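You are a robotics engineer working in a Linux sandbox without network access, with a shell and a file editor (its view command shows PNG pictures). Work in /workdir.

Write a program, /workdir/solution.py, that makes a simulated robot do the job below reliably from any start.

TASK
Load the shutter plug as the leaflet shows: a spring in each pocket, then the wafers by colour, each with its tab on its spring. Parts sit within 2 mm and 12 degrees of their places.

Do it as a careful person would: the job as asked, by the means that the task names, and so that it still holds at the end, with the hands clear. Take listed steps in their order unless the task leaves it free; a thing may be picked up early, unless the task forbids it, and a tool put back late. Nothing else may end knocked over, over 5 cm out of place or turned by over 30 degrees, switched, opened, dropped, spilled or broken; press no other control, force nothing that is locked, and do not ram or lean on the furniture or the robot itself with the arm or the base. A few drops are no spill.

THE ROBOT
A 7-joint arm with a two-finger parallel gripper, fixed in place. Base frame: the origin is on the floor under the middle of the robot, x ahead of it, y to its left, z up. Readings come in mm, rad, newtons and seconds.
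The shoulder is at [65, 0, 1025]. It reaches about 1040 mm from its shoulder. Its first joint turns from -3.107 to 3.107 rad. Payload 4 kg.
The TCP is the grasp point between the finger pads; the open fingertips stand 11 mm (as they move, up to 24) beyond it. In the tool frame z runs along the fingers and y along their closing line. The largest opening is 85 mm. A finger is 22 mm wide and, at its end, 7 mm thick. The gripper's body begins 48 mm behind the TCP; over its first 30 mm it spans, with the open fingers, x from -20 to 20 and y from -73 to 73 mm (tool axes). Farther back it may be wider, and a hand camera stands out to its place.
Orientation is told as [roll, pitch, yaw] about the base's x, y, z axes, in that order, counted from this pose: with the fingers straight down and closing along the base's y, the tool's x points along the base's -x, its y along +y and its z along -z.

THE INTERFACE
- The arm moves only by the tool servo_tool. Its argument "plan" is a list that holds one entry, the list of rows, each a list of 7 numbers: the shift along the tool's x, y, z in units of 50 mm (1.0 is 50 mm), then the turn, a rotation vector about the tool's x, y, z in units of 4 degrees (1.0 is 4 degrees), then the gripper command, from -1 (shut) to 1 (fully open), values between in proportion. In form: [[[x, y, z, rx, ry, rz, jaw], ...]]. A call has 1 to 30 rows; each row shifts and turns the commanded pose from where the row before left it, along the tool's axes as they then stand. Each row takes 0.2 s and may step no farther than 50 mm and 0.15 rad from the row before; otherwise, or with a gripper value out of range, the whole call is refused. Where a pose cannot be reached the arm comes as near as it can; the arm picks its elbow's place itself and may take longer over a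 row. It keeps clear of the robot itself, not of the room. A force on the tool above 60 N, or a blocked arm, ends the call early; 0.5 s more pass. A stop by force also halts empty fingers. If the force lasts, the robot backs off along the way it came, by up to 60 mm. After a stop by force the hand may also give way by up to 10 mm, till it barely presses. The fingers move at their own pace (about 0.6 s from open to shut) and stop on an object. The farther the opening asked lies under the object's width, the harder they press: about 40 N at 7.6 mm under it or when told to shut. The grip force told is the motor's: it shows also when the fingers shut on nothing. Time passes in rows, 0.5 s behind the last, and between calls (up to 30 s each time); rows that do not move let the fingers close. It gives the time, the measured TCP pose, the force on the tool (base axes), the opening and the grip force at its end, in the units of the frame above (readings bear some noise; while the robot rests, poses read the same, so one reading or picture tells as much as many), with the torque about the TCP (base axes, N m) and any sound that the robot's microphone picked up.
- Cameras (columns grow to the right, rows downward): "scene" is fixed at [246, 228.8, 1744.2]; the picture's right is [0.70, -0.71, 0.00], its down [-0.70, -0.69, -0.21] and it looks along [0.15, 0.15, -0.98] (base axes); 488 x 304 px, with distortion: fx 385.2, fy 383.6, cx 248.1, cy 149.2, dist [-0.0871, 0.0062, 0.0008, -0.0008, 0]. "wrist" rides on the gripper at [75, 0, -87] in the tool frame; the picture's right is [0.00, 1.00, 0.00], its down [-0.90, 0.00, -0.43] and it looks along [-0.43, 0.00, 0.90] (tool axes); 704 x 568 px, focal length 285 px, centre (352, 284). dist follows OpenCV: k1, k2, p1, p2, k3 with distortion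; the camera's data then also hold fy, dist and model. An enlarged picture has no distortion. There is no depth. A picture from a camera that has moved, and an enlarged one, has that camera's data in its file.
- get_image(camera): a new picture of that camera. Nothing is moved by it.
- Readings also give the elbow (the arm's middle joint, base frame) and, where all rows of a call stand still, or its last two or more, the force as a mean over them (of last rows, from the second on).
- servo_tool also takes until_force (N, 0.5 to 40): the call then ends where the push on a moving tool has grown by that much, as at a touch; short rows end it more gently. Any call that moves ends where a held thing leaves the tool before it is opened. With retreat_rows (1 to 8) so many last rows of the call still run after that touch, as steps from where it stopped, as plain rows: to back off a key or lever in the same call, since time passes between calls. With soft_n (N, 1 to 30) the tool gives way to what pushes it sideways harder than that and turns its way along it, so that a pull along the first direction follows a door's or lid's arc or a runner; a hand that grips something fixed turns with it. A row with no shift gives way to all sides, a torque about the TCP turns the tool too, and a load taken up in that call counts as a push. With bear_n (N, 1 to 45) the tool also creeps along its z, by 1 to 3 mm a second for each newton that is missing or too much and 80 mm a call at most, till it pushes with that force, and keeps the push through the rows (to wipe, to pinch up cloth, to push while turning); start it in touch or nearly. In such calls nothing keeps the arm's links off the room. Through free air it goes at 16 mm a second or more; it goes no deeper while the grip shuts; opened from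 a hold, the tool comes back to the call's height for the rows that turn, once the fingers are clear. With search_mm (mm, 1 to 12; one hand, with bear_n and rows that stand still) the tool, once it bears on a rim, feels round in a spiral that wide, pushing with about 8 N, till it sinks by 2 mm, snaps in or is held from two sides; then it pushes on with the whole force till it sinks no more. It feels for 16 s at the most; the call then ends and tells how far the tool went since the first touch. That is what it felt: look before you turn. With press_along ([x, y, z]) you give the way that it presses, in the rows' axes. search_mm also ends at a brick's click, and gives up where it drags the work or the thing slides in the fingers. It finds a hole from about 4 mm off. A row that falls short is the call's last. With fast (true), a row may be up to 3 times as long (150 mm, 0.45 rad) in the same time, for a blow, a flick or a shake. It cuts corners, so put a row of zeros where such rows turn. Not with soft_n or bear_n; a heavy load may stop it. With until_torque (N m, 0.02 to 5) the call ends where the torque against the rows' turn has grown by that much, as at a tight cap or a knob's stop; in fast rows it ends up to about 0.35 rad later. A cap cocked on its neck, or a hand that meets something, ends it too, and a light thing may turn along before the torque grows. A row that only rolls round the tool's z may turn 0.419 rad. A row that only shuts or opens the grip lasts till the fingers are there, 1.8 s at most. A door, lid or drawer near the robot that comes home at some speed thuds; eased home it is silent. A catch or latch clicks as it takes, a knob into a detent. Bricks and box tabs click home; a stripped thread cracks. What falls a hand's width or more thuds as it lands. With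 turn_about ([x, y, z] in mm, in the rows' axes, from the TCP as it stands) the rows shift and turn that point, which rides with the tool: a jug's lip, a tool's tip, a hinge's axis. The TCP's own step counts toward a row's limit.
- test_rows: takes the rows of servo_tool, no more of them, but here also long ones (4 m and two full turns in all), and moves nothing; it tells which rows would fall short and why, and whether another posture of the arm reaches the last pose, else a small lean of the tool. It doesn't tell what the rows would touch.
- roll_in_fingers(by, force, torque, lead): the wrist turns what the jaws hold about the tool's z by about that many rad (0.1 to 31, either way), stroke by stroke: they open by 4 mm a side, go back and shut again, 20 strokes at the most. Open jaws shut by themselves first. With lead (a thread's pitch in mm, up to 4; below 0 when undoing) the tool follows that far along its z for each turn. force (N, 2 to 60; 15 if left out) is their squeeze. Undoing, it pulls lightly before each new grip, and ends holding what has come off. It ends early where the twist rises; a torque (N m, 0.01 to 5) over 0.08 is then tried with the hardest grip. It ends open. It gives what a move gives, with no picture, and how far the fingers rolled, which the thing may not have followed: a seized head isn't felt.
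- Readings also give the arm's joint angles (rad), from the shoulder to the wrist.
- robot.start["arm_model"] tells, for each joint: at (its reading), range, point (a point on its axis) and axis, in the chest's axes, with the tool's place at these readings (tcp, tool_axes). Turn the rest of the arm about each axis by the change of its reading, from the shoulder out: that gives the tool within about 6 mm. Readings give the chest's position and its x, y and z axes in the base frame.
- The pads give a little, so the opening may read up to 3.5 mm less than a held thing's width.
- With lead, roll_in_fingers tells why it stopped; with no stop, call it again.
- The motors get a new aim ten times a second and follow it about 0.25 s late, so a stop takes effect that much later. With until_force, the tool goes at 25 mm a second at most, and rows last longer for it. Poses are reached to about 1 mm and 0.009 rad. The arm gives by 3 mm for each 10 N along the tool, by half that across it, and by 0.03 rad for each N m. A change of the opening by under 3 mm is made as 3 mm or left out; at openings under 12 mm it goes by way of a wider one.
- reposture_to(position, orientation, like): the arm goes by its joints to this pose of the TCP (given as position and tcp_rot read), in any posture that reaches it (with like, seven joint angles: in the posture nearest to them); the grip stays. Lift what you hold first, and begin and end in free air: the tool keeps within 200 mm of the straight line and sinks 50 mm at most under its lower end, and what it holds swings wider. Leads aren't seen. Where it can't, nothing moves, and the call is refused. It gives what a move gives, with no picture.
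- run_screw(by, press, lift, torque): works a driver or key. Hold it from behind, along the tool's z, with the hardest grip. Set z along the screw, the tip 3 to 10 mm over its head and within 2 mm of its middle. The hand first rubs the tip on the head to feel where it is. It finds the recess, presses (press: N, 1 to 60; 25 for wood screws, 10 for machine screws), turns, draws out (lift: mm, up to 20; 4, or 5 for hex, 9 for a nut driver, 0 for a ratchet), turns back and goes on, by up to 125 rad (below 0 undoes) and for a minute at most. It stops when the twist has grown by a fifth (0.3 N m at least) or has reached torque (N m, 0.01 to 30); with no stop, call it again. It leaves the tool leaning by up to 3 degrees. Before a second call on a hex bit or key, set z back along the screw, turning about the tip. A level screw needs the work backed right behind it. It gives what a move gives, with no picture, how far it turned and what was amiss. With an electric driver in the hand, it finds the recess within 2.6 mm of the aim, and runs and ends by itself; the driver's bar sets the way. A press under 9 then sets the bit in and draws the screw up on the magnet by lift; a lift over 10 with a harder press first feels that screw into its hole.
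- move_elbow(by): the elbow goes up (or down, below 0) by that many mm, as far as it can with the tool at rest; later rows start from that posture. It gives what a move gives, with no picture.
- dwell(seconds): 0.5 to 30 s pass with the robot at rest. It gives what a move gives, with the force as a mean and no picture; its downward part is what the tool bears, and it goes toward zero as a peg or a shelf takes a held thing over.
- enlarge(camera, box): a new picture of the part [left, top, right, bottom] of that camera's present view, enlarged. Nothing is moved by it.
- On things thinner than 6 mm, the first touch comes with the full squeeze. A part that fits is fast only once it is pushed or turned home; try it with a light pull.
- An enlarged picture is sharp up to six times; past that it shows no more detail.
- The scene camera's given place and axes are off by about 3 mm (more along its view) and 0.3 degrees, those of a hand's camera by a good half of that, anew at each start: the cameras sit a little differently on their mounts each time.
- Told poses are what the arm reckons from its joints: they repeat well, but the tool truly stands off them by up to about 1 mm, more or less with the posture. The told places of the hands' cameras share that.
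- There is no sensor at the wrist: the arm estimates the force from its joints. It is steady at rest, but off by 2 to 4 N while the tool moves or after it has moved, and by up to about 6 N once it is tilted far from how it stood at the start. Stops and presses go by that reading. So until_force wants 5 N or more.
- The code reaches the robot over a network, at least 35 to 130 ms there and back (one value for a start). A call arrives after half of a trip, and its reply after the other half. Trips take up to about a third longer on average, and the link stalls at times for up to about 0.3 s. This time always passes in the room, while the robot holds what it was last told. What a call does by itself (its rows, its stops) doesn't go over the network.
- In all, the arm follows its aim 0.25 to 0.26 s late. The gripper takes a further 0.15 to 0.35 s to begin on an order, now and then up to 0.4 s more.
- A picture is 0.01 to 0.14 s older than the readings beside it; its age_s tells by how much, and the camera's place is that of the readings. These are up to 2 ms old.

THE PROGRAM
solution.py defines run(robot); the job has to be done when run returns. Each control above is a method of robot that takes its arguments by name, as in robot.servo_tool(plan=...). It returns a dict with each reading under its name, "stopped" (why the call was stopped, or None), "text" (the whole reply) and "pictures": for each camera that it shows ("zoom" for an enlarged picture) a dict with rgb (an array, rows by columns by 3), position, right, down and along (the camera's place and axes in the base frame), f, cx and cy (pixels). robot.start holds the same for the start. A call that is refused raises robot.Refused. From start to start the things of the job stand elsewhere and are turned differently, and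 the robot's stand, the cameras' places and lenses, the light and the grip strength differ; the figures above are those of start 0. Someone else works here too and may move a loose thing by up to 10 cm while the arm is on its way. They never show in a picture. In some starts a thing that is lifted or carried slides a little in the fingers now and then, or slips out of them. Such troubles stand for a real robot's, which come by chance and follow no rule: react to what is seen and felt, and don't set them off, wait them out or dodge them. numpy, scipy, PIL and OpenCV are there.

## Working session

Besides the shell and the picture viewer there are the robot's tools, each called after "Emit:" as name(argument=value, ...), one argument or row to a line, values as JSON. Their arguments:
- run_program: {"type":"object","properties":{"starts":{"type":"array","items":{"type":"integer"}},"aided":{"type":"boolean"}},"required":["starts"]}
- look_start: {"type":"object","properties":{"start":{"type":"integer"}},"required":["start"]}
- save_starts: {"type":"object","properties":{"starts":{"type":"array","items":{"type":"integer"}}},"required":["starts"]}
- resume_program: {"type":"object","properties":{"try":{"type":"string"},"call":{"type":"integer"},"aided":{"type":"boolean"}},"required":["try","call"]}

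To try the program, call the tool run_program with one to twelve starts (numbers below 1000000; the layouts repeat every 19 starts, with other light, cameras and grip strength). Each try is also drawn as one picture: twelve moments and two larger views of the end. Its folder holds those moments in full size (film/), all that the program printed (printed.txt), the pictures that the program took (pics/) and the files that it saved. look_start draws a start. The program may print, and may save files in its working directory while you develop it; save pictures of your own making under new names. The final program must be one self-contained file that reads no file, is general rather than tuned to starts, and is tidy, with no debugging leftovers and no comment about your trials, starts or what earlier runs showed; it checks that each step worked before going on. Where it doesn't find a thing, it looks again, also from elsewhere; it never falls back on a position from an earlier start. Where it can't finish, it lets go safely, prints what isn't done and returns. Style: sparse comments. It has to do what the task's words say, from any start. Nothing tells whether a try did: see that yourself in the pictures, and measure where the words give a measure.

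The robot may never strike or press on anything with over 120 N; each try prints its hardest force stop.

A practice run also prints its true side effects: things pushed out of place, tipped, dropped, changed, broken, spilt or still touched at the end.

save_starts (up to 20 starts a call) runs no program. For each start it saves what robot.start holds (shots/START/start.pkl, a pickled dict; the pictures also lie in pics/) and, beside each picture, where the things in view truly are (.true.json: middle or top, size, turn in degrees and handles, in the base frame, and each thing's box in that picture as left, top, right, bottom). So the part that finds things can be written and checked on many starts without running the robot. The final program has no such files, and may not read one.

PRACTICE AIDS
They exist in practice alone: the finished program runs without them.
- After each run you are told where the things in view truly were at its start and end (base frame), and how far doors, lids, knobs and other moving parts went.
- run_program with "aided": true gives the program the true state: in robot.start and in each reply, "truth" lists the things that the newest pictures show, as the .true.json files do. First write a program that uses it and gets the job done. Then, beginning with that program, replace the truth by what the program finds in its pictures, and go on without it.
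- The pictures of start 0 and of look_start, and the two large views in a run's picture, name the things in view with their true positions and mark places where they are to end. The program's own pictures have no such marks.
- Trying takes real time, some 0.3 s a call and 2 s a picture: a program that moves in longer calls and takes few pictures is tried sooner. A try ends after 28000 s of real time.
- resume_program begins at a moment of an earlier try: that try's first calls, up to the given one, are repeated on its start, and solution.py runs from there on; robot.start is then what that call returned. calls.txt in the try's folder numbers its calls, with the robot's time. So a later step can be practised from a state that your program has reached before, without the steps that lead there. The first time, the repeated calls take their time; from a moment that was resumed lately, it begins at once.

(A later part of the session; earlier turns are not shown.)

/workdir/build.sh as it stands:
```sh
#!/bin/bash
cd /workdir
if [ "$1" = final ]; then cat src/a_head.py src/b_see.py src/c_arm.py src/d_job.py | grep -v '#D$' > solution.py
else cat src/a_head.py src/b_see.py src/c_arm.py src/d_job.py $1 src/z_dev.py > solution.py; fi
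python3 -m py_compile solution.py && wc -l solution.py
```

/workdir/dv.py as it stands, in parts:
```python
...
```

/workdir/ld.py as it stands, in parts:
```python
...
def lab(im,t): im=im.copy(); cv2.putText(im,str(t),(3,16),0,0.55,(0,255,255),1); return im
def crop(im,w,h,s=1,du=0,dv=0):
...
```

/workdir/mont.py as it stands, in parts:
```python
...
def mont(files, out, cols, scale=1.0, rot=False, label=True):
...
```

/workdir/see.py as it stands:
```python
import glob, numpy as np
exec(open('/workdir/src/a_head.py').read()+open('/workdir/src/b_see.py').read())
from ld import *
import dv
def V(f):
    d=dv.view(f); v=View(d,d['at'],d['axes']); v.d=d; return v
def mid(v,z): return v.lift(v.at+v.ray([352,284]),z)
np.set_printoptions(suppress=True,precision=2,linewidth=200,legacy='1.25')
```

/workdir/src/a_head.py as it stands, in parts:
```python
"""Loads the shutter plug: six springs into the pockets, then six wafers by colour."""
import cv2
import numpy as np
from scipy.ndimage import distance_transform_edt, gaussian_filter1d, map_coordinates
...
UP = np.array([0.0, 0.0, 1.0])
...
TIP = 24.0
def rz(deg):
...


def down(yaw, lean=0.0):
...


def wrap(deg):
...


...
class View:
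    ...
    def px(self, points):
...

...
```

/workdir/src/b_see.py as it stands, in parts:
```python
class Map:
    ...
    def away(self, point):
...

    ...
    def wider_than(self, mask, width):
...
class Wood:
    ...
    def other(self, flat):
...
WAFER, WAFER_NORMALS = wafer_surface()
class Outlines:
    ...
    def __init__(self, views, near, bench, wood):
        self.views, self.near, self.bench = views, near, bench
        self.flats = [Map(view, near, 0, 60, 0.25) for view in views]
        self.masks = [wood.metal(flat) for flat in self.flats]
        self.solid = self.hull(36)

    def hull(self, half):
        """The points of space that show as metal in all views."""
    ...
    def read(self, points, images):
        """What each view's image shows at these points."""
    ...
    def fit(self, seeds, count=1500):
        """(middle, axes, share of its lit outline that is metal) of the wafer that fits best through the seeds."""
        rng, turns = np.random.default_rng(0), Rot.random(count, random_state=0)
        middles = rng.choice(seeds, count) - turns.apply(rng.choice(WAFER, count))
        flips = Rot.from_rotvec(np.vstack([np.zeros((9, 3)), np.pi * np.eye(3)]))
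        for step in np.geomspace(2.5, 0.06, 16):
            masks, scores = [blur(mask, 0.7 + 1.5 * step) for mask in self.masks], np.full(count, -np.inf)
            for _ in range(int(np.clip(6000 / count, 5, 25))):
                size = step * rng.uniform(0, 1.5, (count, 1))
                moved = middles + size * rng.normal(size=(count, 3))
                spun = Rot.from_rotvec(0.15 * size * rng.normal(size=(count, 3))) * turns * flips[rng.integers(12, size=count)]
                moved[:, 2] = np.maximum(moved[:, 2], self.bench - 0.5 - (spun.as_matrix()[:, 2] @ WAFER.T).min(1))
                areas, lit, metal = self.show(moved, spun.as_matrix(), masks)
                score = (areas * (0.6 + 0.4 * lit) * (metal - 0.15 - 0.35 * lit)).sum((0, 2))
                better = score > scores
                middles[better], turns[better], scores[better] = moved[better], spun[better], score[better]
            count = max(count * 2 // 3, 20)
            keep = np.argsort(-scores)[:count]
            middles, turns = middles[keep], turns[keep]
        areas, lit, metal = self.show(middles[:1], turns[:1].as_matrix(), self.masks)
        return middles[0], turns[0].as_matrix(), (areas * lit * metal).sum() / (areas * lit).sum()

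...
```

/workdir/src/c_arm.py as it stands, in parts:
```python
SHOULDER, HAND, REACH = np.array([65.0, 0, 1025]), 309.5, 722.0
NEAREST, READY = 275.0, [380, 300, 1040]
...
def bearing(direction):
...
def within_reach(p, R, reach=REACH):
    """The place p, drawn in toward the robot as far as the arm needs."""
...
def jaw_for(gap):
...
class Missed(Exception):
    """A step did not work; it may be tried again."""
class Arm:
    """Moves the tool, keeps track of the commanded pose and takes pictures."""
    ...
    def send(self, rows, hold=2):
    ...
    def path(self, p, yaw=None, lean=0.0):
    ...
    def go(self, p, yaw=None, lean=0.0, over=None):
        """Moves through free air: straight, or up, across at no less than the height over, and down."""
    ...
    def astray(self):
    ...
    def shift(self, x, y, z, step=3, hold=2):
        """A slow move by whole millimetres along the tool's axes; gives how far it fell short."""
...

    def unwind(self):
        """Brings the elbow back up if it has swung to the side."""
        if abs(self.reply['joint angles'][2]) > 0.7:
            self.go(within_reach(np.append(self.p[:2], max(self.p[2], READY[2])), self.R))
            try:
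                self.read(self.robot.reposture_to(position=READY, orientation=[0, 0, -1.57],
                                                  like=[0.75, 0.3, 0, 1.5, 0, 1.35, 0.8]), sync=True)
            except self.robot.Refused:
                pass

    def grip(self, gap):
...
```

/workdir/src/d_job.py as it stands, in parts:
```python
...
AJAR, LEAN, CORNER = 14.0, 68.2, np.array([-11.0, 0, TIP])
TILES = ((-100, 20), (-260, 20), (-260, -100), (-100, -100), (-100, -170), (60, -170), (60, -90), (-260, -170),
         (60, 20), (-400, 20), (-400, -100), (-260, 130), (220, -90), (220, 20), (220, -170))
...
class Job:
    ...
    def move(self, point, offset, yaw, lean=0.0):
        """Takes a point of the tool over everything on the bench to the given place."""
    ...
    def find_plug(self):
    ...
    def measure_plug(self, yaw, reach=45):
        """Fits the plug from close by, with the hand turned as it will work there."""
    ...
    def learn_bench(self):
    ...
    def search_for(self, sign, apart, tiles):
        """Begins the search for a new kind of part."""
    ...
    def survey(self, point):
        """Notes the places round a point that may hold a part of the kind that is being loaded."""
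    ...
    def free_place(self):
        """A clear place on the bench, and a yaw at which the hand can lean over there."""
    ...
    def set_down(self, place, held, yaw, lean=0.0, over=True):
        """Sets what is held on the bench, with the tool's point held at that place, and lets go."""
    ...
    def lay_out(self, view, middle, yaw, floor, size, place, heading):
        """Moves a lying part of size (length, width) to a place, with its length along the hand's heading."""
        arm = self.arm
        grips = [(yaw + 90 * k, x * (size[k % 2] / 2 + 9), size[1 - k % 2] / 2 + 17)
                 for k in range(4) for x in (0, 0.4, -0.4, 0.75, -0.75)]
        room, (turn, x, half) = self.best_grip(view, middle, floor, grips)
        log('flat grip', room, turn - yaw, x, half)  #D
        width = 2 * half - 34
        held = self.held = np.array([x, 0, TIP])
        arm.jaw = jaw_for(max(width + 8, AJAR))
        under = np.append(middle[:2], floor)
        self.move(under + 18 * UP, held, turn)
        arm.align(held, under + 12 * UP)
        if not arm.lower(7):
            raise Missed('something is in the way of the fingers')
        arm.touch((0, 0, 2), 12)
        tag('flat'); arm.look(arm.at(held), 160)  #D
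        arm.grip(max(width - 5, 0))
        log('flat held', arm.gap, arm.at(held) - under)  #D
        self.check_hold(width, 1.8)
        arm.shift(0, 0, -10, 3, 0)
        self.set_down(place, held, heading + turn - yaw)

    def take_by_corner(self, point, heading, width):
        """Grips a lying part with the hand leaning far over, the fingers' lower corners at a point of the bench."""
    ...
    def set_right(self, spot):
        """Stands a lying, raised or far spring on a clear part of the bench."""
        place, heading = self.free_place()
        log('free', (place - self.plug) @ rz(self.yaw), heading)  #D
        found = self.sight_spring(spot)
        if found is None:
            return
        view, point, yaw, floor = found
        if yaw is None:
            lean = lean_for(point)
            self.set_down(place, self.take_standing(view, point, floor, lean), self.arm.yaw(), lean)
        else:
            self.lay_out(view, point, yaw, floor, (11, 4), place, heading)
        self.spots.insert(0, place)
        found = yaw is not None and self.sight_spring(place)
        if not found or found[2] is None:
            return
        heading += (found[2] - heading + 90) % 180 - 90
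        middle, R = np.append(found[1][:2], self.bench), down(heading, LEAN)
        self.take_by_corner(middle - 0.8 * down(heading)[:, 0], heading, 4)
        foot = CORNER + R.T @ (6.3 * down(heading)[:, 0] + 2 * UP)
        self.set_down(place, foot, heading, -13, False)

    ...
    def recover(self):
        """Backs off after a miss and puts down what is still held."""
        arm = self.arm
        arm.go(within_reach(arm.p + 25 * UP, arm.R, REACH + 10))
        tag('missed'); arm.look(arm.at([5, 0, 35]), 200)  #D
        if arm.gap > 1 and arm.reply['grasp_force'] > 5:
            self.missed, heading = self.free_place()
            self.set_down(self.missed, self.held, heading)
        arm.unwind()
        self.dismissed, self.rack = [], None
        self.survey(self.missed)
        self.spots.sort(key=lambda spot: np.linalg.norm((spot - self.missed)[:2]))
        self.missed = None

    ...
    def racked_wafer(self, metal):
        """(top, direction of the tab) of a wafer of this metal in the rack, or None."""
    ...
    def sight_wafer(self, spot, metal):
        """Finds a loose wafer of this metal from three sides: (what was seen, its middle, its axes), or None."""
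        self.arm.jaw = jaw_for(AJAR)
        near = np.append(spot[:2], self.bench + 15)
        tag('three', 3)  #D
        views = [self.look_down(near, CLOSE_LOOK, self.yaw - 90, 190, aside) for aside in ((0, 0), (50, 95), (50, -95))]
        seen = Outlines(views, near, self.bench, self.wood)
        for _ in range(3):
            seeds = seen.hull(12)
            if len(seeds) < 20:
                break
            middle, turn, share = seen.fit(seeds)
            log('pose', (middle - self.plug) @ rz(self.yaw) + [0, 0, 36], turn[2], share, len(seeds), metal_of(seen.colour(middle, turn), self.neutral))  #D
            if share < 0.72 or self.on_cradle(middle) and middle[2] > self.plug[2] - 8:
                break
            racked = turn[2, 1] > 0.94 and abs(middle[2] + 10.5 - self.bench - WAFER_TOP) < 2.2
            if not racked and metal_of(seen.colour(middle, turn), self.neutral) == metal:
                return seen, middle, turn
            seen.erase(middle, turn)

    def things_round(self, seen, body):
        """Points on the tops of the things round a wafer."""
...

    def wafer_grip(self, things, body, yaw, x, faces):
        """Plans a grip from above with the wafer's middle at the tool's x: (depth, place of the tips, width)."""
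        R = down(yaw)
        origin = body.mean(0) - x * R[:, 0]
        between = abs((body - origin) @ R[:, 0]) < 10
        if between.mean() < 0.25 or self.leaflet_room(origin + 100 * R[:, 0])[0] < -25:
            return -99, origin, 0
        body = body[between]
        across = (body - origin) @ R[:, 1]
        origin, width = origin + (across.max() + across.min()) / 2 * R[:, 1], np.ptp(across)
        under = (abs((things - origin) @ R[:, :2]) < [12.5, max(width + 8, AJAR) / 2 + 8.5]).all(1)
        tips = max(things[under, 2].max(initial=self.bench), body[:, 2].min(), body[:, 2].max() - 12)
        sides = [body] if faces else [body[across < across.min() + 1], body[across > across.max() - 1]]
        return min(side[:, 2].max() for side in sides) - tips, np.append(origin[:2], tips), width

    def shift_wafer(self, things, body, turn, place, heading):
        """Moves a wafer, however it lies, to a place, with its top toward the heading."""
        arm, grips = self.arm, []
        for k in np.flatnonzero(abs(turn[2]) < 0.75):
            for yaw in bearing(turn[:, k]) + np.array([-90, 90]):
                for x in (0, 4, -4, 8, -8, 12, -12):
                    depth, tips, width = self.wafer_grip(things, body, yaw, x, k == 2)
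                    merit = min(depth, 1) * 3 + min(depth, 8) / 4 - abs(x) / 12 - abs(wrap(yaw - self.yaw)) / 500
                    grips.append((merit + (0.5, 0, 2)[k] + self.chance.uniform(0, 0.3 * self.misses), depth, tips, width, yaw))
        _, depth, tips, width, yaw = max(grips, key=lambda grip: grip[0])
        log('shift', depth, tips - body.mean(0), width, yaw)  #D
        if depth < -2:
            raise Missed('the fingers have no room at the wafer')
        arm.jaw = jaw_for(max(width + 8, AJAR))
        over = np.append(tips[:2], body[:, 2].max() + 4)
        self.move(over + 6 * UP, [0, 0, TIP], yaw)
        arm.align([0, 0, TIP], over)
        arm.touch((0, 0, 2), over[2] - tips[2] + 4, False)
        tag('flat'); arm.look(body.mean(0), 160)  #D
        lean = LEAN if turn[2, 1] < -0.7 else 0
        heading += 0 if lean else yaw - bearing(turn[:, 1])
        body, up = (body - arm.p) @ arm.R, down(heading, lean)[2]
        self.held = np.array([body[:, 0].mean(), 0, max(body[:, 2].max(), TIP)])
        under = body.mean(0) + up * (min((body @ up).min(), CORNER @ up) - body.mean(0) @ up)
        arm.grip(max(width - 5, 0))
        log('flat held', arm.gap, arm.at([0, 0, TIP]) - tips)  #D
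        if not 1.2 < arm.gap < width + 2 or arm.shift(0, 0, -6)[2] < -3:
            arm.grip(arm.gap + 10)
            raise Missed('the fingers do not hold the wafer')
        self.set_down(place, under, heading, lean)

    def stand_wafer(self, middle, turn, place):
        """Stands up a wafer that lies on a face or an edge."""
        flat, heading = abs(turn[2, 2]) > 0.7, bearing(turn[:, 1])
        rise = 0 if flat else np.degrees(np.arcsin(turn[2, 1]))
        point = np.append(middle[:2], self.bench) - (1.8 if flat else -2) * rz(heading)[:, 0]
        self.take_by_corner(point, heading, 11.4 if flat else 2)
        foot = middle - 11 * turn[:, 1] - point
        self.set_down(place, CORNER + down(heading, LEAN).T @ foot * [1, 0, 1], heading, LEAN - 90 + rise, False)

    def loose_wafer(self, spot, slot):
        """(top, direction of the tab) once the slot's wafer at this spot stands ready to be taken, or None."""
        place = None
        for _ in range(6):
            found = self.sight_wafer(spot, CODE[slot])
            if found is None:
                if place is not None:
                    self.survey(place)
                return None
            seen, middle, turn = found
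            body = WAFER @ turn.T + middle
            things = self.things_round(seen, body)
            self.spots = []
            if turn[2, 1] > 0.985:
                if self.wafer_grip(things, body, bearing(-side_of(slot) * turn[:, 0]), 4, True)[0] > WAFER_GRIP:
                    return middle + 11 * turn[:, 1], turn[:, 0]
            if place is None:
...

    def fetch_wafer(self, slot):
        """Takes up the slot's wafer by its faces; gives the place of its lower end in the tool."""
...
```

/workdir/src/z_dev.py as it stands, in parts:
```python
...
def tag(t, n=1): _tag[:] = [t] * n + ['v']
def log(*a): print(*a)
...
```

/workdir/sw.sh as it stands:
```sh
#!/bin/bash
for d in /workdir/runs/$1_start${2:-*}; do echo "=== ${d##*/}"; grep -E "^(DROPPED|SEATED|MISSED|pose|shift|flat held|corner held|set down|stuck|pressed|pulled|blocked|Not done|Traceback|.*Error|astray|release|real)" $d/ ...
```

View /tmp/b.png

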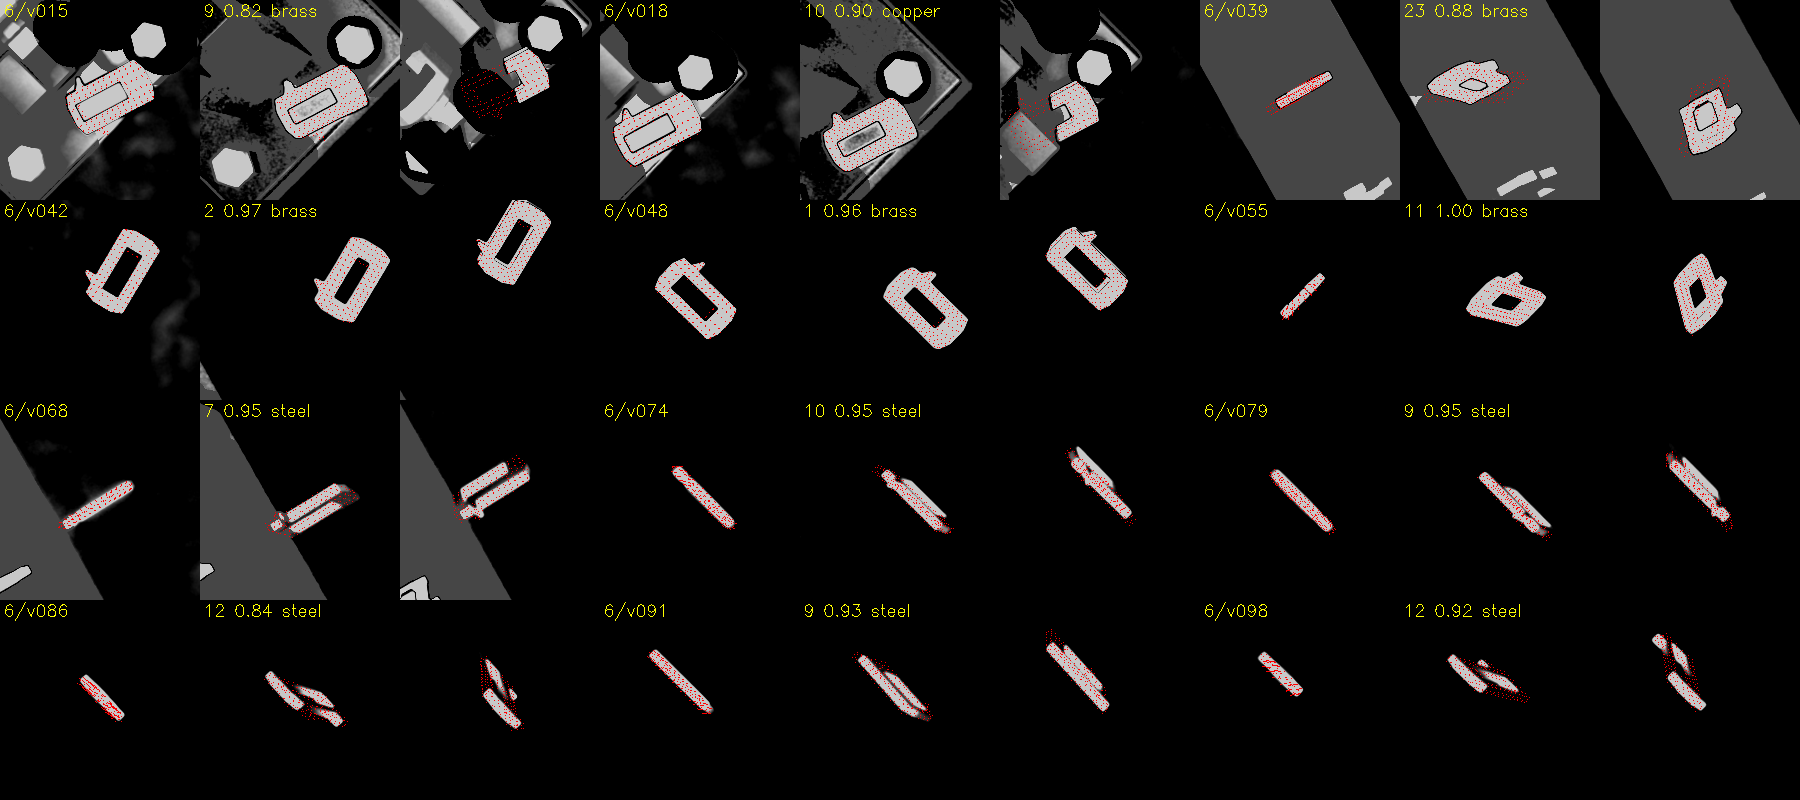

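View /tmp/a.png

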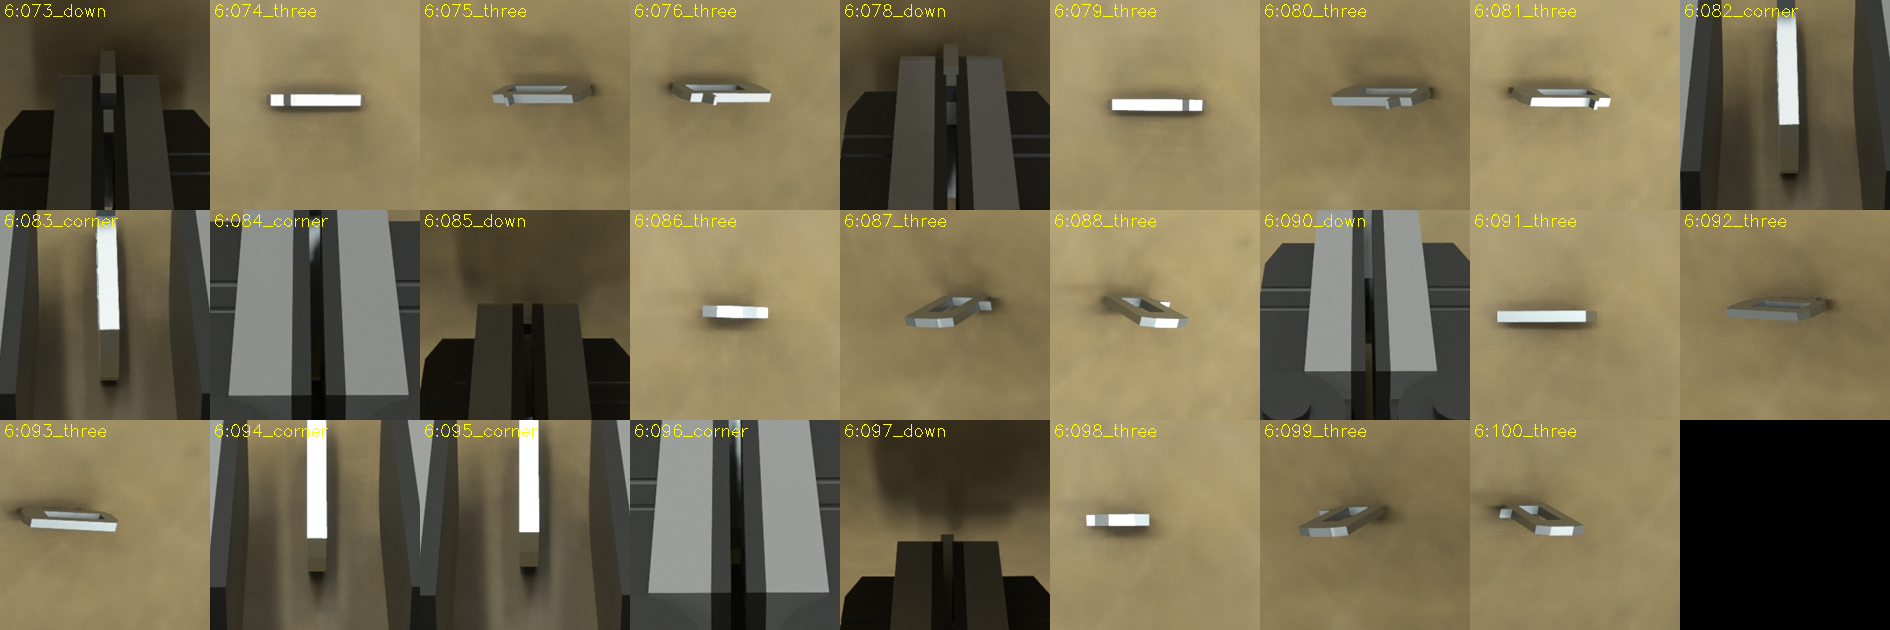

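```bash
cd /workdir && cat > /tmp/t8.py <<'E'
from see import *
import re
LEAN=68.2; CORNER=np.array([-11.0,0,TIP])
ims=[]
for d in sorted(glob.glob('runs/032_*')):
    L=open(d+'/log.txt').read()
    for m in re.finditer(r'corner held (1\d\.\d)\n\s+\[(v\d+_down).*?set down (.*?)\n.*?pose (.*?)\n',L,re.S):
        v=V(d+'/'+m[2]+'.png'); p,R=v.d['p'],v.d['R']
        Rl=down(0,LEAN)
        rim=np.array([(2.6,-11),(5.7,-9.8),(5.7,9.8),(2.6,11),(-2.6,11),(-5.7,9.8),(-5.7,-9.8),(-2.6,-11)]); win=np.array([(2.55,-5.2),(-2.55,-5.2),(-2.55,8),(2.55,8)])
        im=v.rgb[...,::-1].clip(0,127).astype(np.uint8).copy()*2
        for loop in (rim,win):
            P=np.array([(y+1.8,x,2) for x,y in loop])@Rl+CORNER
            cv2.polylines(im,[np.int32(v.px(P@R.T+p))],True,(0,255,0),1)
        up=float(m[4].split('[')[2].split()[1])
        ims.append(lab(crop(im,260,360,0.75),d[-2:]+m[2][:4]+(' up' if up>0.9 else ' FELL')))
mont(ims[:40],'/tmp/a.png',10)
E
python3 -c "exec(open('/tmp/t8.py').read())"
```

```text
(no output)
```

View /tmp/a.png

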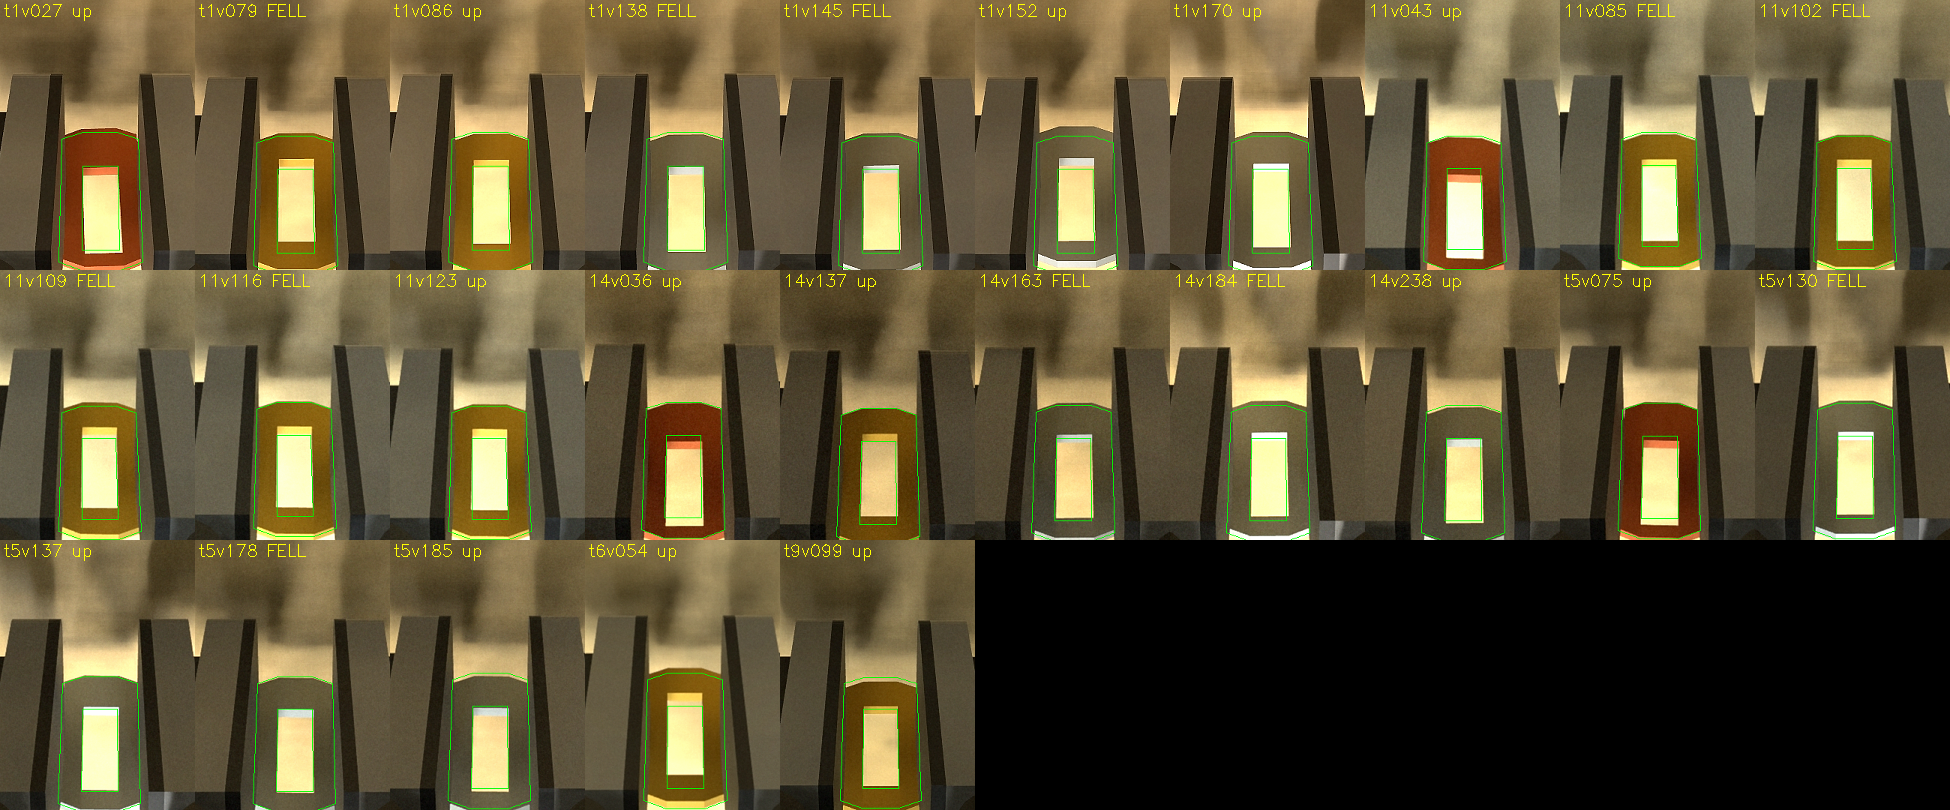

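```bash
cd /workdir && python3 - <<'E'
s=open('src/d_job.py').read()
def rep(a,b):
    global s
    assert s.count(a)==1,(a,s.count(a)); s=s.replace(a,b)
a=s.index("    def wafer_grip("); b=s.index("        _, depth, tips, width, yaw = max(grips")
s=s[:a]+'''    def wafer_grip(self, things, body, yaw, x, faces):
        """Plans a grip from above with the wafer's middle at the tool's x: (depth, place of the tips, width)."""
        R = down(yaw)
        origin = body.mean(0) - x * R[:, 0]
        between = abs((body - origin) @ R[:, 0]) < 11
        if between.mean() < 0.3 or self.leaflet_room(origin + 100 * R[:, 0])[0] < -25:
            return -99, origin, 0
        body = body[between]
        across = (body - origin) @ R[:, 1]
        origin, width = origin + (across.max() + across.min()) / 2 * R[:, 1], np.ptp(across)
        under = (abs((things - origin) @ R[:, :2]) < [12.5, max(width + 6, AJAR) / 2 + 8.5]).all(1)
        tips = max(things[under, 2].max(initial=self.bench), body[:, 2].min(), body[:, 2].max() - 12)
        sides = [body] if faces else [body[across < across.min() + 1], body[across > across.max() - 1]]
        return min(side[:, 2].max() for side in sides) - tips, np.append(origin[:2], tips), width

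    def shift_wafer(self, things, body, turn, place, heading):
        """Moves a wafer, however it lies, to a place, with its top toward the heading."""
        arm, grips = self.arm, []
        for k in np.flatnonzero(abs(turn[2]) < 0.75):
            for square, skew, x in product((-90, 90), (0, 15, -15), np.linspace(-1, 1, 7) * (14, 6, 12)[k]):
                yaw = bearing(turn[:, k]) + square + skew
                depth, tips, width = self.wafer_grip(things, body, yaw, x, k == 2)
                merit = (np.clip(depth, -9, 0) * 3 + min(depth, 8) / 4 + (0.8, 0, 2)[k] - abs(x) / 12 - abs(skew) / 15
                         - abs(wrap(yaw - self.yaw)) / 500 + self.chance.uniform(0, 0.4 * self.misses))
                grips.append((merit, depth, tips, width, yaw))
'''+s[b:]
rep("""        arm.jaw = jaw_for(max(width + 8, AJAR))
        over = np.append(tips""","""        arm.jaw = jaw_for(max(width + 6, AJAR))
        over = np.append(tips""")
open('src/d_job.py','w').write(s)
s=open('src/a_head.py').read()
rep("import cv2\n","from itertools import product\n\nimport cv2\n")
open('src/a_head.py','w').write(s)
E
cat > /tmp/t9.py <<'E'
from see import *
exec(open('src/c_arm.py').read()+open('src/d_job.py').read())
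j=Job.__new__(Job); j.bench=0.; j.leaflet_room=lambda p:[99]
g=np.mgrid[-45:46,-45:46].reshape(2,-1).T.astype(float)
for gap in (0,2,4,7,10):
    row=[]
    for ang in range(0,360,10):
        turn=rz(ang); body=WAFER@turn.T+[0,0,1]
        wall=body[:,1].min()-gap
        things=np.c_[g,np.where(g[:,1]<wall+1,19,0)]; things=things[cKDTree(body[:,:2]).query(things[:,:2])[0]>2]
        best='.'
        for k in (1,0):
            for sq,sk,x in product((90,),(0,15,-15),np.linspace(-1,1,7)*(14,6,12)[k]):
                if j.wafer_grip(things,body,bearing(turn[:,k])+sq+sk,x,False)[0]>0: best='WL'[k]
        row.append(best)
    print(gap,''.join(row))
E
python3 -c "exec(open('/tmp/t9.py').read())"
```

```text
0 WWWWWW.......WWWWWWWWWWW.LLL....WWWW
2 WWWWWW.LLLLL.WWWWWWWWWWW.LLLLL.WWWWW
4 WWWWWWWLLLLLWWWWWWWWWWWWWLLLLLLWWWWW
7 WWWWWWWWLLLWWWWWWWWWWWWWWWLLLLWWWWWW
10 WWWWWWWWWLWWWWWWWWWWWWWWWWWWLWWWWWWW
```

```bash
cd /workdir && python3 - <<'E'
s=open('src/d_job.py').read()
def rep(a,b):
    global s
    assert s.count(a)==1,(a,s.count(a)); s=s.replace(a,b)
rep("(14, 6, 12)[k]","(14, 8.4, 12)[k]")
rep("((0, 0), (50, 95), (50, -95))","((0, 0), (85, 85), (85, -85))")
rep("rise = 0 if flat else","rise = -3.5 if flat else")
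rep("""        for _ in range(6):
            found = self.sight_wafer""","""        for _ in range(8):
            self.arm.unwind()
            found = self.sight_wafer""")
rep("""        place, heading = self.free_place()
        log('free'""","""        self.arm.unwind()
        place, heading = self.free_place()
        log('free'""")
rep("""        arm.go(within_reach(arm.p + 25 * UP, arm.R, REACH + 10))
        tag('missed')""","""        arm.rise(arm.p[2] + 25)
        tag('missed')""")
open('src/d_job.py','w').write(s)
s=open('src/c_arm.py').read()
rep('''    def unwind(self):
        """Brings the elbow back up if it has swung to the side."""
        if abs(self.reply['joint angles'][2]) > 0.7:
            self.go(within_reach(np.append(self.p[:2], max(self.p[2], READY[2])), self.R))
            try:''','''    def rise(self, z):
        """Goes up toward this height, as far as the arm can."""
        self.send(self.path(within_reach(np.append(self.aim_p[:2], max(self.p[2], z)), self.aim_R, REACH + 10)), 4)
        self.read(self.reply, sync=self.astray())

    def unwind(self):
        """Brings the elbow back up if it has swung to the side."""
        if abs(self.reply['joint angles'][2]) > 0.7:
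            self.rise(READY[2])
            if self.p[2] < READY[2] - 150:
                raise Missed('the arm does not rise')
            try:''')
open('src/c_arm.py','w').write(s)
s=open('src/b_see.py').read()
rep("""        self.solid = self.hull(36)
""","""        self.solid = self.hull(36)
        self.raised = self.flats[0].wider_than(wood.other(self.flats[0]), 12)[self.flats[0].away(near) < 25].any()
""")
rep("""                moved[:, 2] = np.maximum(moved[:, 2], self.bench - 0.5 - (spun.as_matrix()[:, 2] @ WAFER.T).min(1))
""","""                rest = self.bench - (spun.as_matrix()[:, 2] @ WAFER.T).min(1)
                moved[:, 2] = moved[:, 2].clip(rest - 0.5, rest + (45 if self.raised else 1.2))
""")
open('src/b_see.py','w').write(s)
E
sed -i 's/(14,6,12)/(14,8.4,12)/' /tmp/t9.py; python3 -c "exec(open('/tmp/t9.py').read())";  R='032_start6' python3 -c "exec(open('/tmp/t7.py').read())"; ./sw.sh 032 9 | grep -v "^set down\|^flat held\|^corner held" | awk '!(/^pose/ && $(NF-2)<0.72)' | cut -c1-110 | head -70
```

```text
0 WWWWWW.LLLLL.WWWWWWWWWWW.LLLLL..WWWW
2 WWWWWWLLLLLLLWWWWWWWWWWWLLLLLLLWWWWW
4 WWWWWWWLLLLLWWWWWWWWWWWWWLLLLLLWWWWW
7 WWWWWWWWLLLWWWWWWWWWWWWWWWLLLLWWWWWW
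10 WWWWWWWWWLWWWWWWWWWWWWWWWWWWLWWWWWWW
runs/032_start6/v015_three.png [48.5  5.5  9.2] [-0.17 -0.08 -0.98] 0.82 1036 brass
runs/032_start6/v018_three.png [48.5  5.   9.5] [ 0.02 -0.04  1.  ] 0.9 1544 copper
runs/032_start6/v039_three.png [  30.3 -142.8   23.5] [0.34 0.94 0.03] 0.88 362 brass
runs/032_start6/v042_three.png [ 28.8 -75.9   1.5] [-0.07 -0.06  1.  ] 0.97 511 brass
runs/032_start6/v048_three.png [ -81.  -126.7    1.1] [ 0.08 -0.01  1.  ] 0.97 1026 brass
runs/032_start6/v055_three.png [ -80.2 -126.    11.6] [ 0.02  1.   -0.02] 1.0 506 brass
runs/032_start6/v068_three.png [  32.8 -114.3    7.4] [1.   0.01 0.03] 0.95 311 steel
runs/032_start6/v074_three.png [ -78.7 -125.3    8.9] [-0.99 -0.07 -0.08] 0.96 578 steel
runs/032_start6/v079_three.png [ -78.9 -126.2    9.1] [-0.96 -0.27 -0.09] 0.94 610 steel
runs/032_start6/v086_three.png [ -79.9 -125.8   11.5] [ 0.17  0.99 -0.04] 0.83 275 steel
runs/032_start6/v091_three.png [ -85.9 -126.5    8.6] [-0.99  0.15 -0.07] 0.94 546 steel
runs/032_start6/v098_three.png [ -86.6 -125.2   11.8] [-0.03 -1.   -0.06] 0.92 244 steel
=== 032_start9
MISSED stopped in row 5: the held thing left the tool; the commanded pose is now the measured one [521.  282.2
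pose [ 144.03 -103.01   23.51] [-0.01  1.    0.03] 0.99 322 copper
pose [ 116.01 -104.97   23.34] [ 0.17  0.98 -0.02] 0.86 65 steel
pose [ 171.5  -100.02   23.08] [0.04 1.   0.03] 0.98 308 copper
pose [  59.88 -111.95   22.65] [ 0.34  0.94 -0.01] 0.88 60 brass
pose [  88.13 -108.36   23.16] [ 0.14  0.99 -0.02] 0.90 60 steel
pose [  60.15 -112.06   22.94] [ 0.03  1.   -0.02] 0.98 303 brass
MISSED stopped in row 4: the held thing left the tool; the commanded pose is now the measured one [513.6 312.8
pose [ 116.02 -105.8    23.42] [0.04 1.   0.03] 0.94 59 steel
pose [ 88.83 -78.67   0.96] [-0.01  0.02 -1.  ] 0.95 676 copper
shift 1.21 [ 2.15  3.38 -0.96] 21.99 -124.89
pose [  32.1  -114.48   22.69] [0.24 0.97 0.02] 0.90 308 steel
release [-16.19  -0.02   1.2 ]
pressed 0.72
SEATED 0 240.5
MISSED stopped in row 4: the held thing left the tool; the commanded pose is now the measured one [439.7 360.5
pose [  60.75 -112.38   22.53] [0.02 1.   0.03] 0.99 298 brass
pose [  50.32 -168.16    1.17] [-0.07  0.01 -1.  ] 0.96 523 brass
shift 1.67 [-0.64  0.78 -1.15] 14.17 39.15
pose [ -38.84 -168.54    1.29] [-0.08 -0.02 -1.  ] 0.95 937 brass
MISSED stopped in row 6: the held thing left the tool; the commanded pose is now the measured one [336.4 381.4
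pose [ -38.33 -171.85    1.39] [-0.11 -0.01 -0.99] 0.96 770 brass
shift 1.48 [-0.64 -0.77 -1.35] 14.12 -39.88
pose [ -99.81 -167.82    1.45] [-0.06 -0.04 -1.  ] 0.96 1120 brass
pose [-100.18 -169.38   10.9 ] [ 0.01  1.   -0.02] 0.99 443 brass
release [-9.73 -0.76  1.89]
stuck 3.62
stuck 3.62
stuck 3.62
pressed 3.92
pulled 2.0 -2.17
MISSED stopped in row 10: the held thing left the tool; the commanded pose is now the measured one [374.7 386.
pose [ -28.18 -106.65   11.24] [0.39 0.92 0.03] 0.99 490 brass
shift 12.0 [ 0.    0.01 -1.09] 2.62 -11.28
pose [ -39.9  -169.16   11.09] [ 0.37  0.93 -0.02] 0.99 475 brass
shift 12.0 [ 0.    0.01 -1.1 ] 2.51 -43.20
pose [ -40.4  -168.2    10.88] [ 0.37  0.93 -0.03] 0.99 555 brass
shift 12.0 [-2.61  3.03 -1.1 ] 2.75 -49.12
pose [ -40.38 -168.21   10.97] [ 0.37  0.93 -0.04] 0.99 575 brass
shift 12.0 [ 0.01  0.01 -1.11] 2.89 -51.01
pose [ -40.27 -169.16   10.8 ] [ 0.38  0.92 -0.04] 0.99 542 brass
shift 12.0 [ 2.49 -3.13 -1.1 ] 2.80 -51.57
pose [ -39.7  -167.77   10.73] [ 0.38  0.93 -0.03] 0.98 541 brass
shift 12.0 [ 0.01  0.01 -1.1 ] 2.66 -51.86
MISSED the wafer does not stand up [347.4 369.  793.6] 12.0 [0.57, 0.77, -0.52, 1.75, 0.52, 0.75, 0.91]
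pose [ -40.28 -169.02   10.71] [ 0.37  0.93 -0.03] 0.99 546 brass
shift 12.0 [-2.54  3.09 -1.1 ] 2.72 -50.44
pose [ -80.69 -123.44   10.96] [ 0.38  0.92 -0.04] 0.99 576 brass
shift 12.0 [ 0.01  0.01 -1.1 ] 2.89 -51.11
pose [ -80.8  -123.23   10.82] [ 0.38  0.93 -0.04] 0.99 557 brass
shift 12.0 [ 2.47 -3.15 -1.1 ] 2.79 -52.07
pose [ -80.93 -124.16   10.87] [ 0.36  0.93 -0.04] 0.98 544 brass
shift 12.0 [ 0.01  0.01 -1.11] 2.88 -51.79
pose [ -79.87 -123.83   10.7 ] [ 0.38  0.93 -0.04] 0.99 586 brass
shift 12.0 [ 0.01  0.01 -1.1 ] 2.84 -53.01
pose [ -80.28 -123.02   10.74] [ 0.39  0.92 -0.03] 0.98 541 brass
shift 12.0 [ 2.49 -3.13 -1.1 ] 2.77 -51.67
MISSED the wafer does not stand up [353.  425.5 794.1] 12.0 [0.68, 0.83, -0.47, 1.56, 0.47, 0.85, 0.92]
pose [ -80.3  -124.16   10.82] [ 0.38  0.92 -0.04] 0.99 576 brass
shift 12.0 [ 2.53 -3.1  -1.1 ] 2.83 -50.88
pose [ 120.22 -185.13   10.72] [0.36 0.93 0.03] 0.99 559 brass
shift 12.0 [ 0.01  0.01 -1.11] 2.67 129.36
pose [ 120.87 -185.25   10.87] [0.37 0.93 0.02] 0.99 639 brass
shift 12.0 [ 0.    0.01 -1.1 ] 2.50 139.02
pose [ 120.47 -184.83   10.99] [0.38 0.93 0.02] 0.99 611 brass
shift 12.0 [ 0.01  0.01 -1.1 ] 2.55 137.77
pose [ 120.45 -183.99   10.7 ] [0.35 0.93 0.02] 0.99 573 brass
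shift 12.0 [ 2.95 -2.7  -1.1 ] 2.45 -42.63
pose [ 119.96 -184.43   10.87] [0.37 0.93 0.03] 0.99 606 brass
```

```bash
cd /workdir && ./sw.sh 032 14 | grep -v "^set down\|^flat held\|^corner held" | awk '!(/^pose/ && $(NF-2)<0.72)' | cut -c1-110 | head -90
```

```text
=== 032_start14
DROPPED 0 copper [117.97 -99.77  24.99] 48.3
MISSED dropped on purpose [470.5 191.4 837.1] 0.0 [0.53, 0.56, 0.22, 1.86, -0.33, 0.69, 1.23]
pose [  92.7  -103.02   23.62] [ 0.13  0.99 -0.04] 0.90 67 steel
pose [146.62 -88.1   23.56] [ 0.06  1.   -0.  ] 0.98 301 copper
pose [  65.67 -110.54   23.91] [ 0.15  0.99 -0.03] 0.89 64 steel
pose [ 185.   -150.53    1.62] [-0.05  0.01  1.  ] 0.96 716 copper
shift 2.03 [-1.    0.17 -1.33] 14.19 260.11
pose [ -59.51 -111.59    1.44] [0.04 0.06 1.  ] 0.96 1102 copper
pose [ -58.69 -110.69   11.84] [ 0.    1.   -0.01] 0.99 480 copper
release [-16.19  -0.55   1.16]
pressed 1.00
SEATED 0 233.3
DROPPED 1 brass [  10.13 -127.71   29.06] 272.1
MISSED dropped on purpose [376.2 248.4 841.3] 0.0 [0.04, 0.62, -0.79, 1.99, 0.56, 0.69, 0.44]
pose [  24.8  -125.3    20.86] [ 0.03 -0.05  1.  ] 0.97 1081 brass
shift 2.33 [-3.99 -1.03 -1.4 ] 14.21 0.29
pose [ -58.91 -110.66    1.7 ] [ 0.12 -0.03  0.99] 0.96 1162 brass
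MISSED stopped in row 6: the held thing left the tool; the commanded pose is now the measured one [326.7 328.5
pose [ -59.42 -107.83    1.62] [ 0.07 -0.05  1.  ] 0.96 811 brass
shift 2.68 [ 0.66  0.76 -1.64] 14.21 -40.87
pose [ -58.93 -171.19    1.54] [ 0.07 -0.04  1.  ] 0.96 1056 brass
MISSED stopped in row 5: the held thing left the tool; the commanded pose is now the measured one [292.4 276. 
pose [ -60.16 -166.07    1.56] [ 0.08 -0.02  1.  ] 0.96 816 brass
shift 2.32 [ 0.79  0.62 -1.57] 14.17 128.07
pose [ -59.34 -110.31    1.49] [ 0.07 -0.05  1.  ] 0.96 1051 brass
MISSED stopped in row 7: the held thing left the tool; the commanded pose is now the measured one [327.7 328.7
pose [ -58.64 -108.32    1.66] [ 0.08 -0.03  1.  ] 0.96 759 brass
shift 2.54 [ 0.62  0.79 -1.68] 14.19 -37.95
pose [ -59.25 -170.22    1.37] [ 0.08 -0.03  1.  ] 0.96 1061 brass
MISSED stopped in row 5: the held thing left the tool; the commanded pose is now the measured one [284.3 286.4
pose [ -59.03 -168.07    2.06] [ 0.09 -0.01  1.  ] 0.96 837 brass
shift 2.18 [-2.31  3.42 -1.59] 14.15 -41.72
pose [ -58.81 -110.59    1.67] [ 0.09 -0.03  1.  ] 0.96 1140 brass
MISSED stopped in row 7: the held thing left the tool; the commanded pose is now the measured one [338.9 316.8
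pose [ -63.18 -111.25    1.38] [ 0.06 -0.03  1.  ] 0.96 919 brass
shift 2.35 [ 0.72  0.7  -1.4 ] 14.20 -45.79
MISSED stopped in row 3: the held thing left the tool; the commanded pose is now the measured one [337.4 320.6
pose [ -90.65 -113.45    1.83] [-0.1  -0.02  1.  ] 0.96 738 brass
shift 1.99 [ 1.68 -3.76 -1.78] 14.13 -231.90
pose [ -60.51 -171.28    1.74] [ 0.08 -0.05  1.  ] 0.96 1135 brass
pose [ -60.23 -170.84   11.63] [ 0.03  1.   -0.03] 0.98 456 brass
release [-9.35 -0.23  0.7 ]
pressed 0.00
SEATED 1 916.5
DROPPED 2 steel [  69.12 -118.2    16.99] 946.1
MISSED dropped on purpose [420.7 219.5 829.5] 0.0 [0.03, 0.71, -0.78, 1.87, 0.66, 0.83, -0.93]
pose [  88.18 -143.97    2.47] [-0.08  0.02  1.  ] 0.98 578 steel
shift 2.05 [ 0.8  -0.61 -1.52] 14.17 -126.97
pose [ -59.09 -110.78    2.24] [0.09 0.02 1.  ] 0.97 1282 steel
pose [ -72.33 -111.15    1.87] [ 0.11 -0.03  0.99] 0.97 769 steel
MISSED stopped in row 5: the held thing left the tool; the commanded pose is now the measured one [329.6 325.5
pose [ -73.6  -117.72    1.92] [ 0.09 -0.    1.  ] 0.97 1013 steel
shift 1.99 [ 0.61  0.8  -1.48] 14.14 -37.40
pose [  99.73 -185.47    2.31] [-0.13  0.01  0.99] 0.98 1323 steel
pose [  88.25 -185.75    2.21] [-0.11 -0.05 -0.99] 0.97 794 steel
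shift 1.98 [-0.65 -0.72 -2.05] 14.12 -42.17
pose [ 100.21 -186.12    2.05] [ 0.13  0.02 -0.99] 0.97 1281 steel
MISSED stopped in row 6: the held thing left the tool; the commanded pose is now the measured one [409.1 139. 
pose [  99.79 -190.72    1.94] [ 0.12  0.01 -0.99] 0.98 973 steel
shift 2.08 [ 0.71  0.7  -1.66] 14.10 -45.35
pose [ -59.49 -110.71    2.19] [-0.15  0.03 -0.99] 0.97 1182 steel
MISSED stopped in row 5: the held thing left the tool; the commanded pose is now the measured one [327.2 328.3
pose [ -60.09 -112.74    2.52] [-0.15  0.   -0.99] 0.97 848 steel
shift 1.97 [-0.76 -0.66 -2.05] 14.04 -49.00
pose [ -60.13 -169.74    2.78] [-0.13 -0.03 -0.99] 0.97 1247 steel
MISSED stopped in row 5: the held thing left the tool; the commanded pose is now the measured one [284.7 286.6
pose [ -60.3  -173.11    1.86] [-0.08  0.02 -1.  ] 0.98 803 steel
shift 1.99 [-3.42  2.31 -1.5 ] 14.16 -48.22
pose [ -60.09 -109.7     2.26] [-0.12  0.02 -0.99] 0.96 1141 steel
pose [ -60.28 -110.58   12.06] [0.08 1.   0.02] 0.91 58 steel
release [-3.06 -0.48  1.93]
stuck 3.20
stuck 3.20
pressed 0.10
SEATED 2 1618.1
DROPPED 3 steel [ 39.54 -47.6   29.93] 1655.2
MISSED dropped on purpose [453.2 283.7 842.4] 0.0 [0.07, 0.77, -0.80, 1.71, 0.61, 0.84, 0.40]
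pose [ 19.43 -44.07   2.34] [-0.15 -0.   -0.99] 0.97 1128 steel
shift 2.14 [-6.78 -4.26 -2.07] 22.00 30.89
MISSED stopped in row 5: the held thing left the tool; the commanded pose is now the measured one [435.1 304.6
pose [ 18.67 -43.32   2.49] [-0.14  0.01 -0.99] 0.98 1124 steel
shift 2.06 [-6.85 -4.14 -1.96] 22.00 209.94
pose [ 19.4  -43.66   1.97] [-0.13  0.01 -0.99] 0.98 445 steel
shift 1.99 [-6.93 -4.   -1.86] 22.00 208.76
MISSED the fingers do not hold the wafer [435.  305.2 767.8] 26.7 [0.89, 0.78, 0.33, 1.73, -0.37, 0.68, 0.14]
pose [ 19.48 -43.9    1.76] [-0.11  0.   -0.99] 0.98 1070 steel
shift 2.34 [-10.38  -6.03  -1.72] 21.39 209.33
MISSED the fingers do not hold the wafer [430.9 302.6 767.9] 27.3 [0.90, 0.78, 0.35, 1.74, -0.39, 0.68, 0.16]
pose [ 20.15 -44.24   1.98] [-0.15  0.   -0.99] 0.98 1071 steel
```

```bash
cd /workdir && python3 - <<'E'
s=open('src/d_job.py').read()
def rep(a,b):
    global s
    assert s.count(a)==1,(a,s.count(a)); s=s.replace(a,b)
rep("""        lean = LEAN if turn[2, 1] < -0.7 else 0
        heading += 0 if lean else yaw - bearing(turn[:, 1])
""","""        top, lean = turn[:, 1] @ arm.R, 0
        if abs(top[2]) > 0.7:
            lean = LEAN if top[2] > 0 else max(np.degrees(np.arctan2(top[0], -top[2])), -30)
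        else:
            heading += yaw - bearing(turn[:, 1])
""")
rep("min((body @ up).min(), CORNER @ up)","min((body @ up).min(), CORNER @ up, CORNER * [-1, 1, 1] @ up)")
rep("if not 1.2 < arm.gap < width + 2 or arm.shift(0, 0, -6)[2] < -3:","if not max(width - 5, 0) + 1.2 < arm.gap < width + 2 or arm.shift(0, 0, -8)[2] < -5:")
open('src/d_job.py','w').write(s)
E
cat > src/x_sq.py <<'E'

SQ = [5]
_grip = Arm.grip
def _grip2(self, gap):
    _grip(self, 11.4 - SQ[0] if abs(gap - 6.4) < 1e-6 else gap)
Arm.grip = _grip2
def work(self):
    a = self.arm
    self.find_plug(); self.learn_bench(); self.measure_plug(self.yaw - 90)
    self.search_for(patches, 16, TILES)
    self.racked_wafer('copper'); self.metals = {}
    held = self.fetch_wafer(1)
    place, heading = self.free_place()
    self.set_down(place, held, heading + 90)
    spot, n, last = place, 0, None
    for trial in range(40):
        a.unwind()
        found = self.sight_wafer(spot, 'brass')
        if not found:
            self.spots = []; self.dismissed = []; self.survey(spot)
            spot = min(self.spots, key=lambda s: np.linalg.norm(s - place)); continue
        seen, middle, turn = found
        if last: log('RESULT', last, 'up' if turn[2, 1] > 0.9 else 'fell %.0f' % ((middle - place) @ rz(heading)[:, 0])); last = None
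        if n >= 12: return
        body = WAFER @ turn.T + middle; spot = place
        try:
            if abs(turn[2, 2]) < 0.7:
                d = turn[:, 2] * np.sign(turn[:, 2] @ rz(heading)[:, 0]); d[2] = 0
                a.jaw = -1; z = body[:, 2].max() - 3
                p = np.append(middle[:2], z)
                self.move(p - 18 * d, [0, 0, TIP], bearing(d)); a.shift(-12, 0, 0, 2); a.shift(0, 0, -20, 5)
                spot = middle + 10 * d
            elif np.linalg.norm(middle - place) < 25 and abs(wrap(bearing(turn[:, 1]) - heading)) < 20:
                SQ[0] = (2, 5, 9)[n % 3]; bias = (-3.5, -7, 0, -3.5)[n // 3]; n += 1
                h = bearing(turn[:, 1]); point = np.append(middle[:2], self.bench) - 1.8 * rz(h)[:, 0]
                last = (SQ[0], bias)
                self.take_by_corner(point, h, 11.4)
                foot = middle - 11 * turn[:, 1] - point
                self.set_down(place, CORNER + down(h, LEAN).T @ foot * [1, 0, 1], h, LEAN - 90 + bias, False)
            else:
                SQ[0] = 5
                self.shift_wafer(self.things_round(seen, body), body, turn, place, heading)
        except Missed as m:
            log('RESULT', last, 'slip', a.reply['t'], str(m)[:30]); last = None
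            a.rise(a.p[2] + 25); a.grip(14)
Job.work = work
E
./build.sh src/x_sq.py
```

```text
1560 solution.py
```

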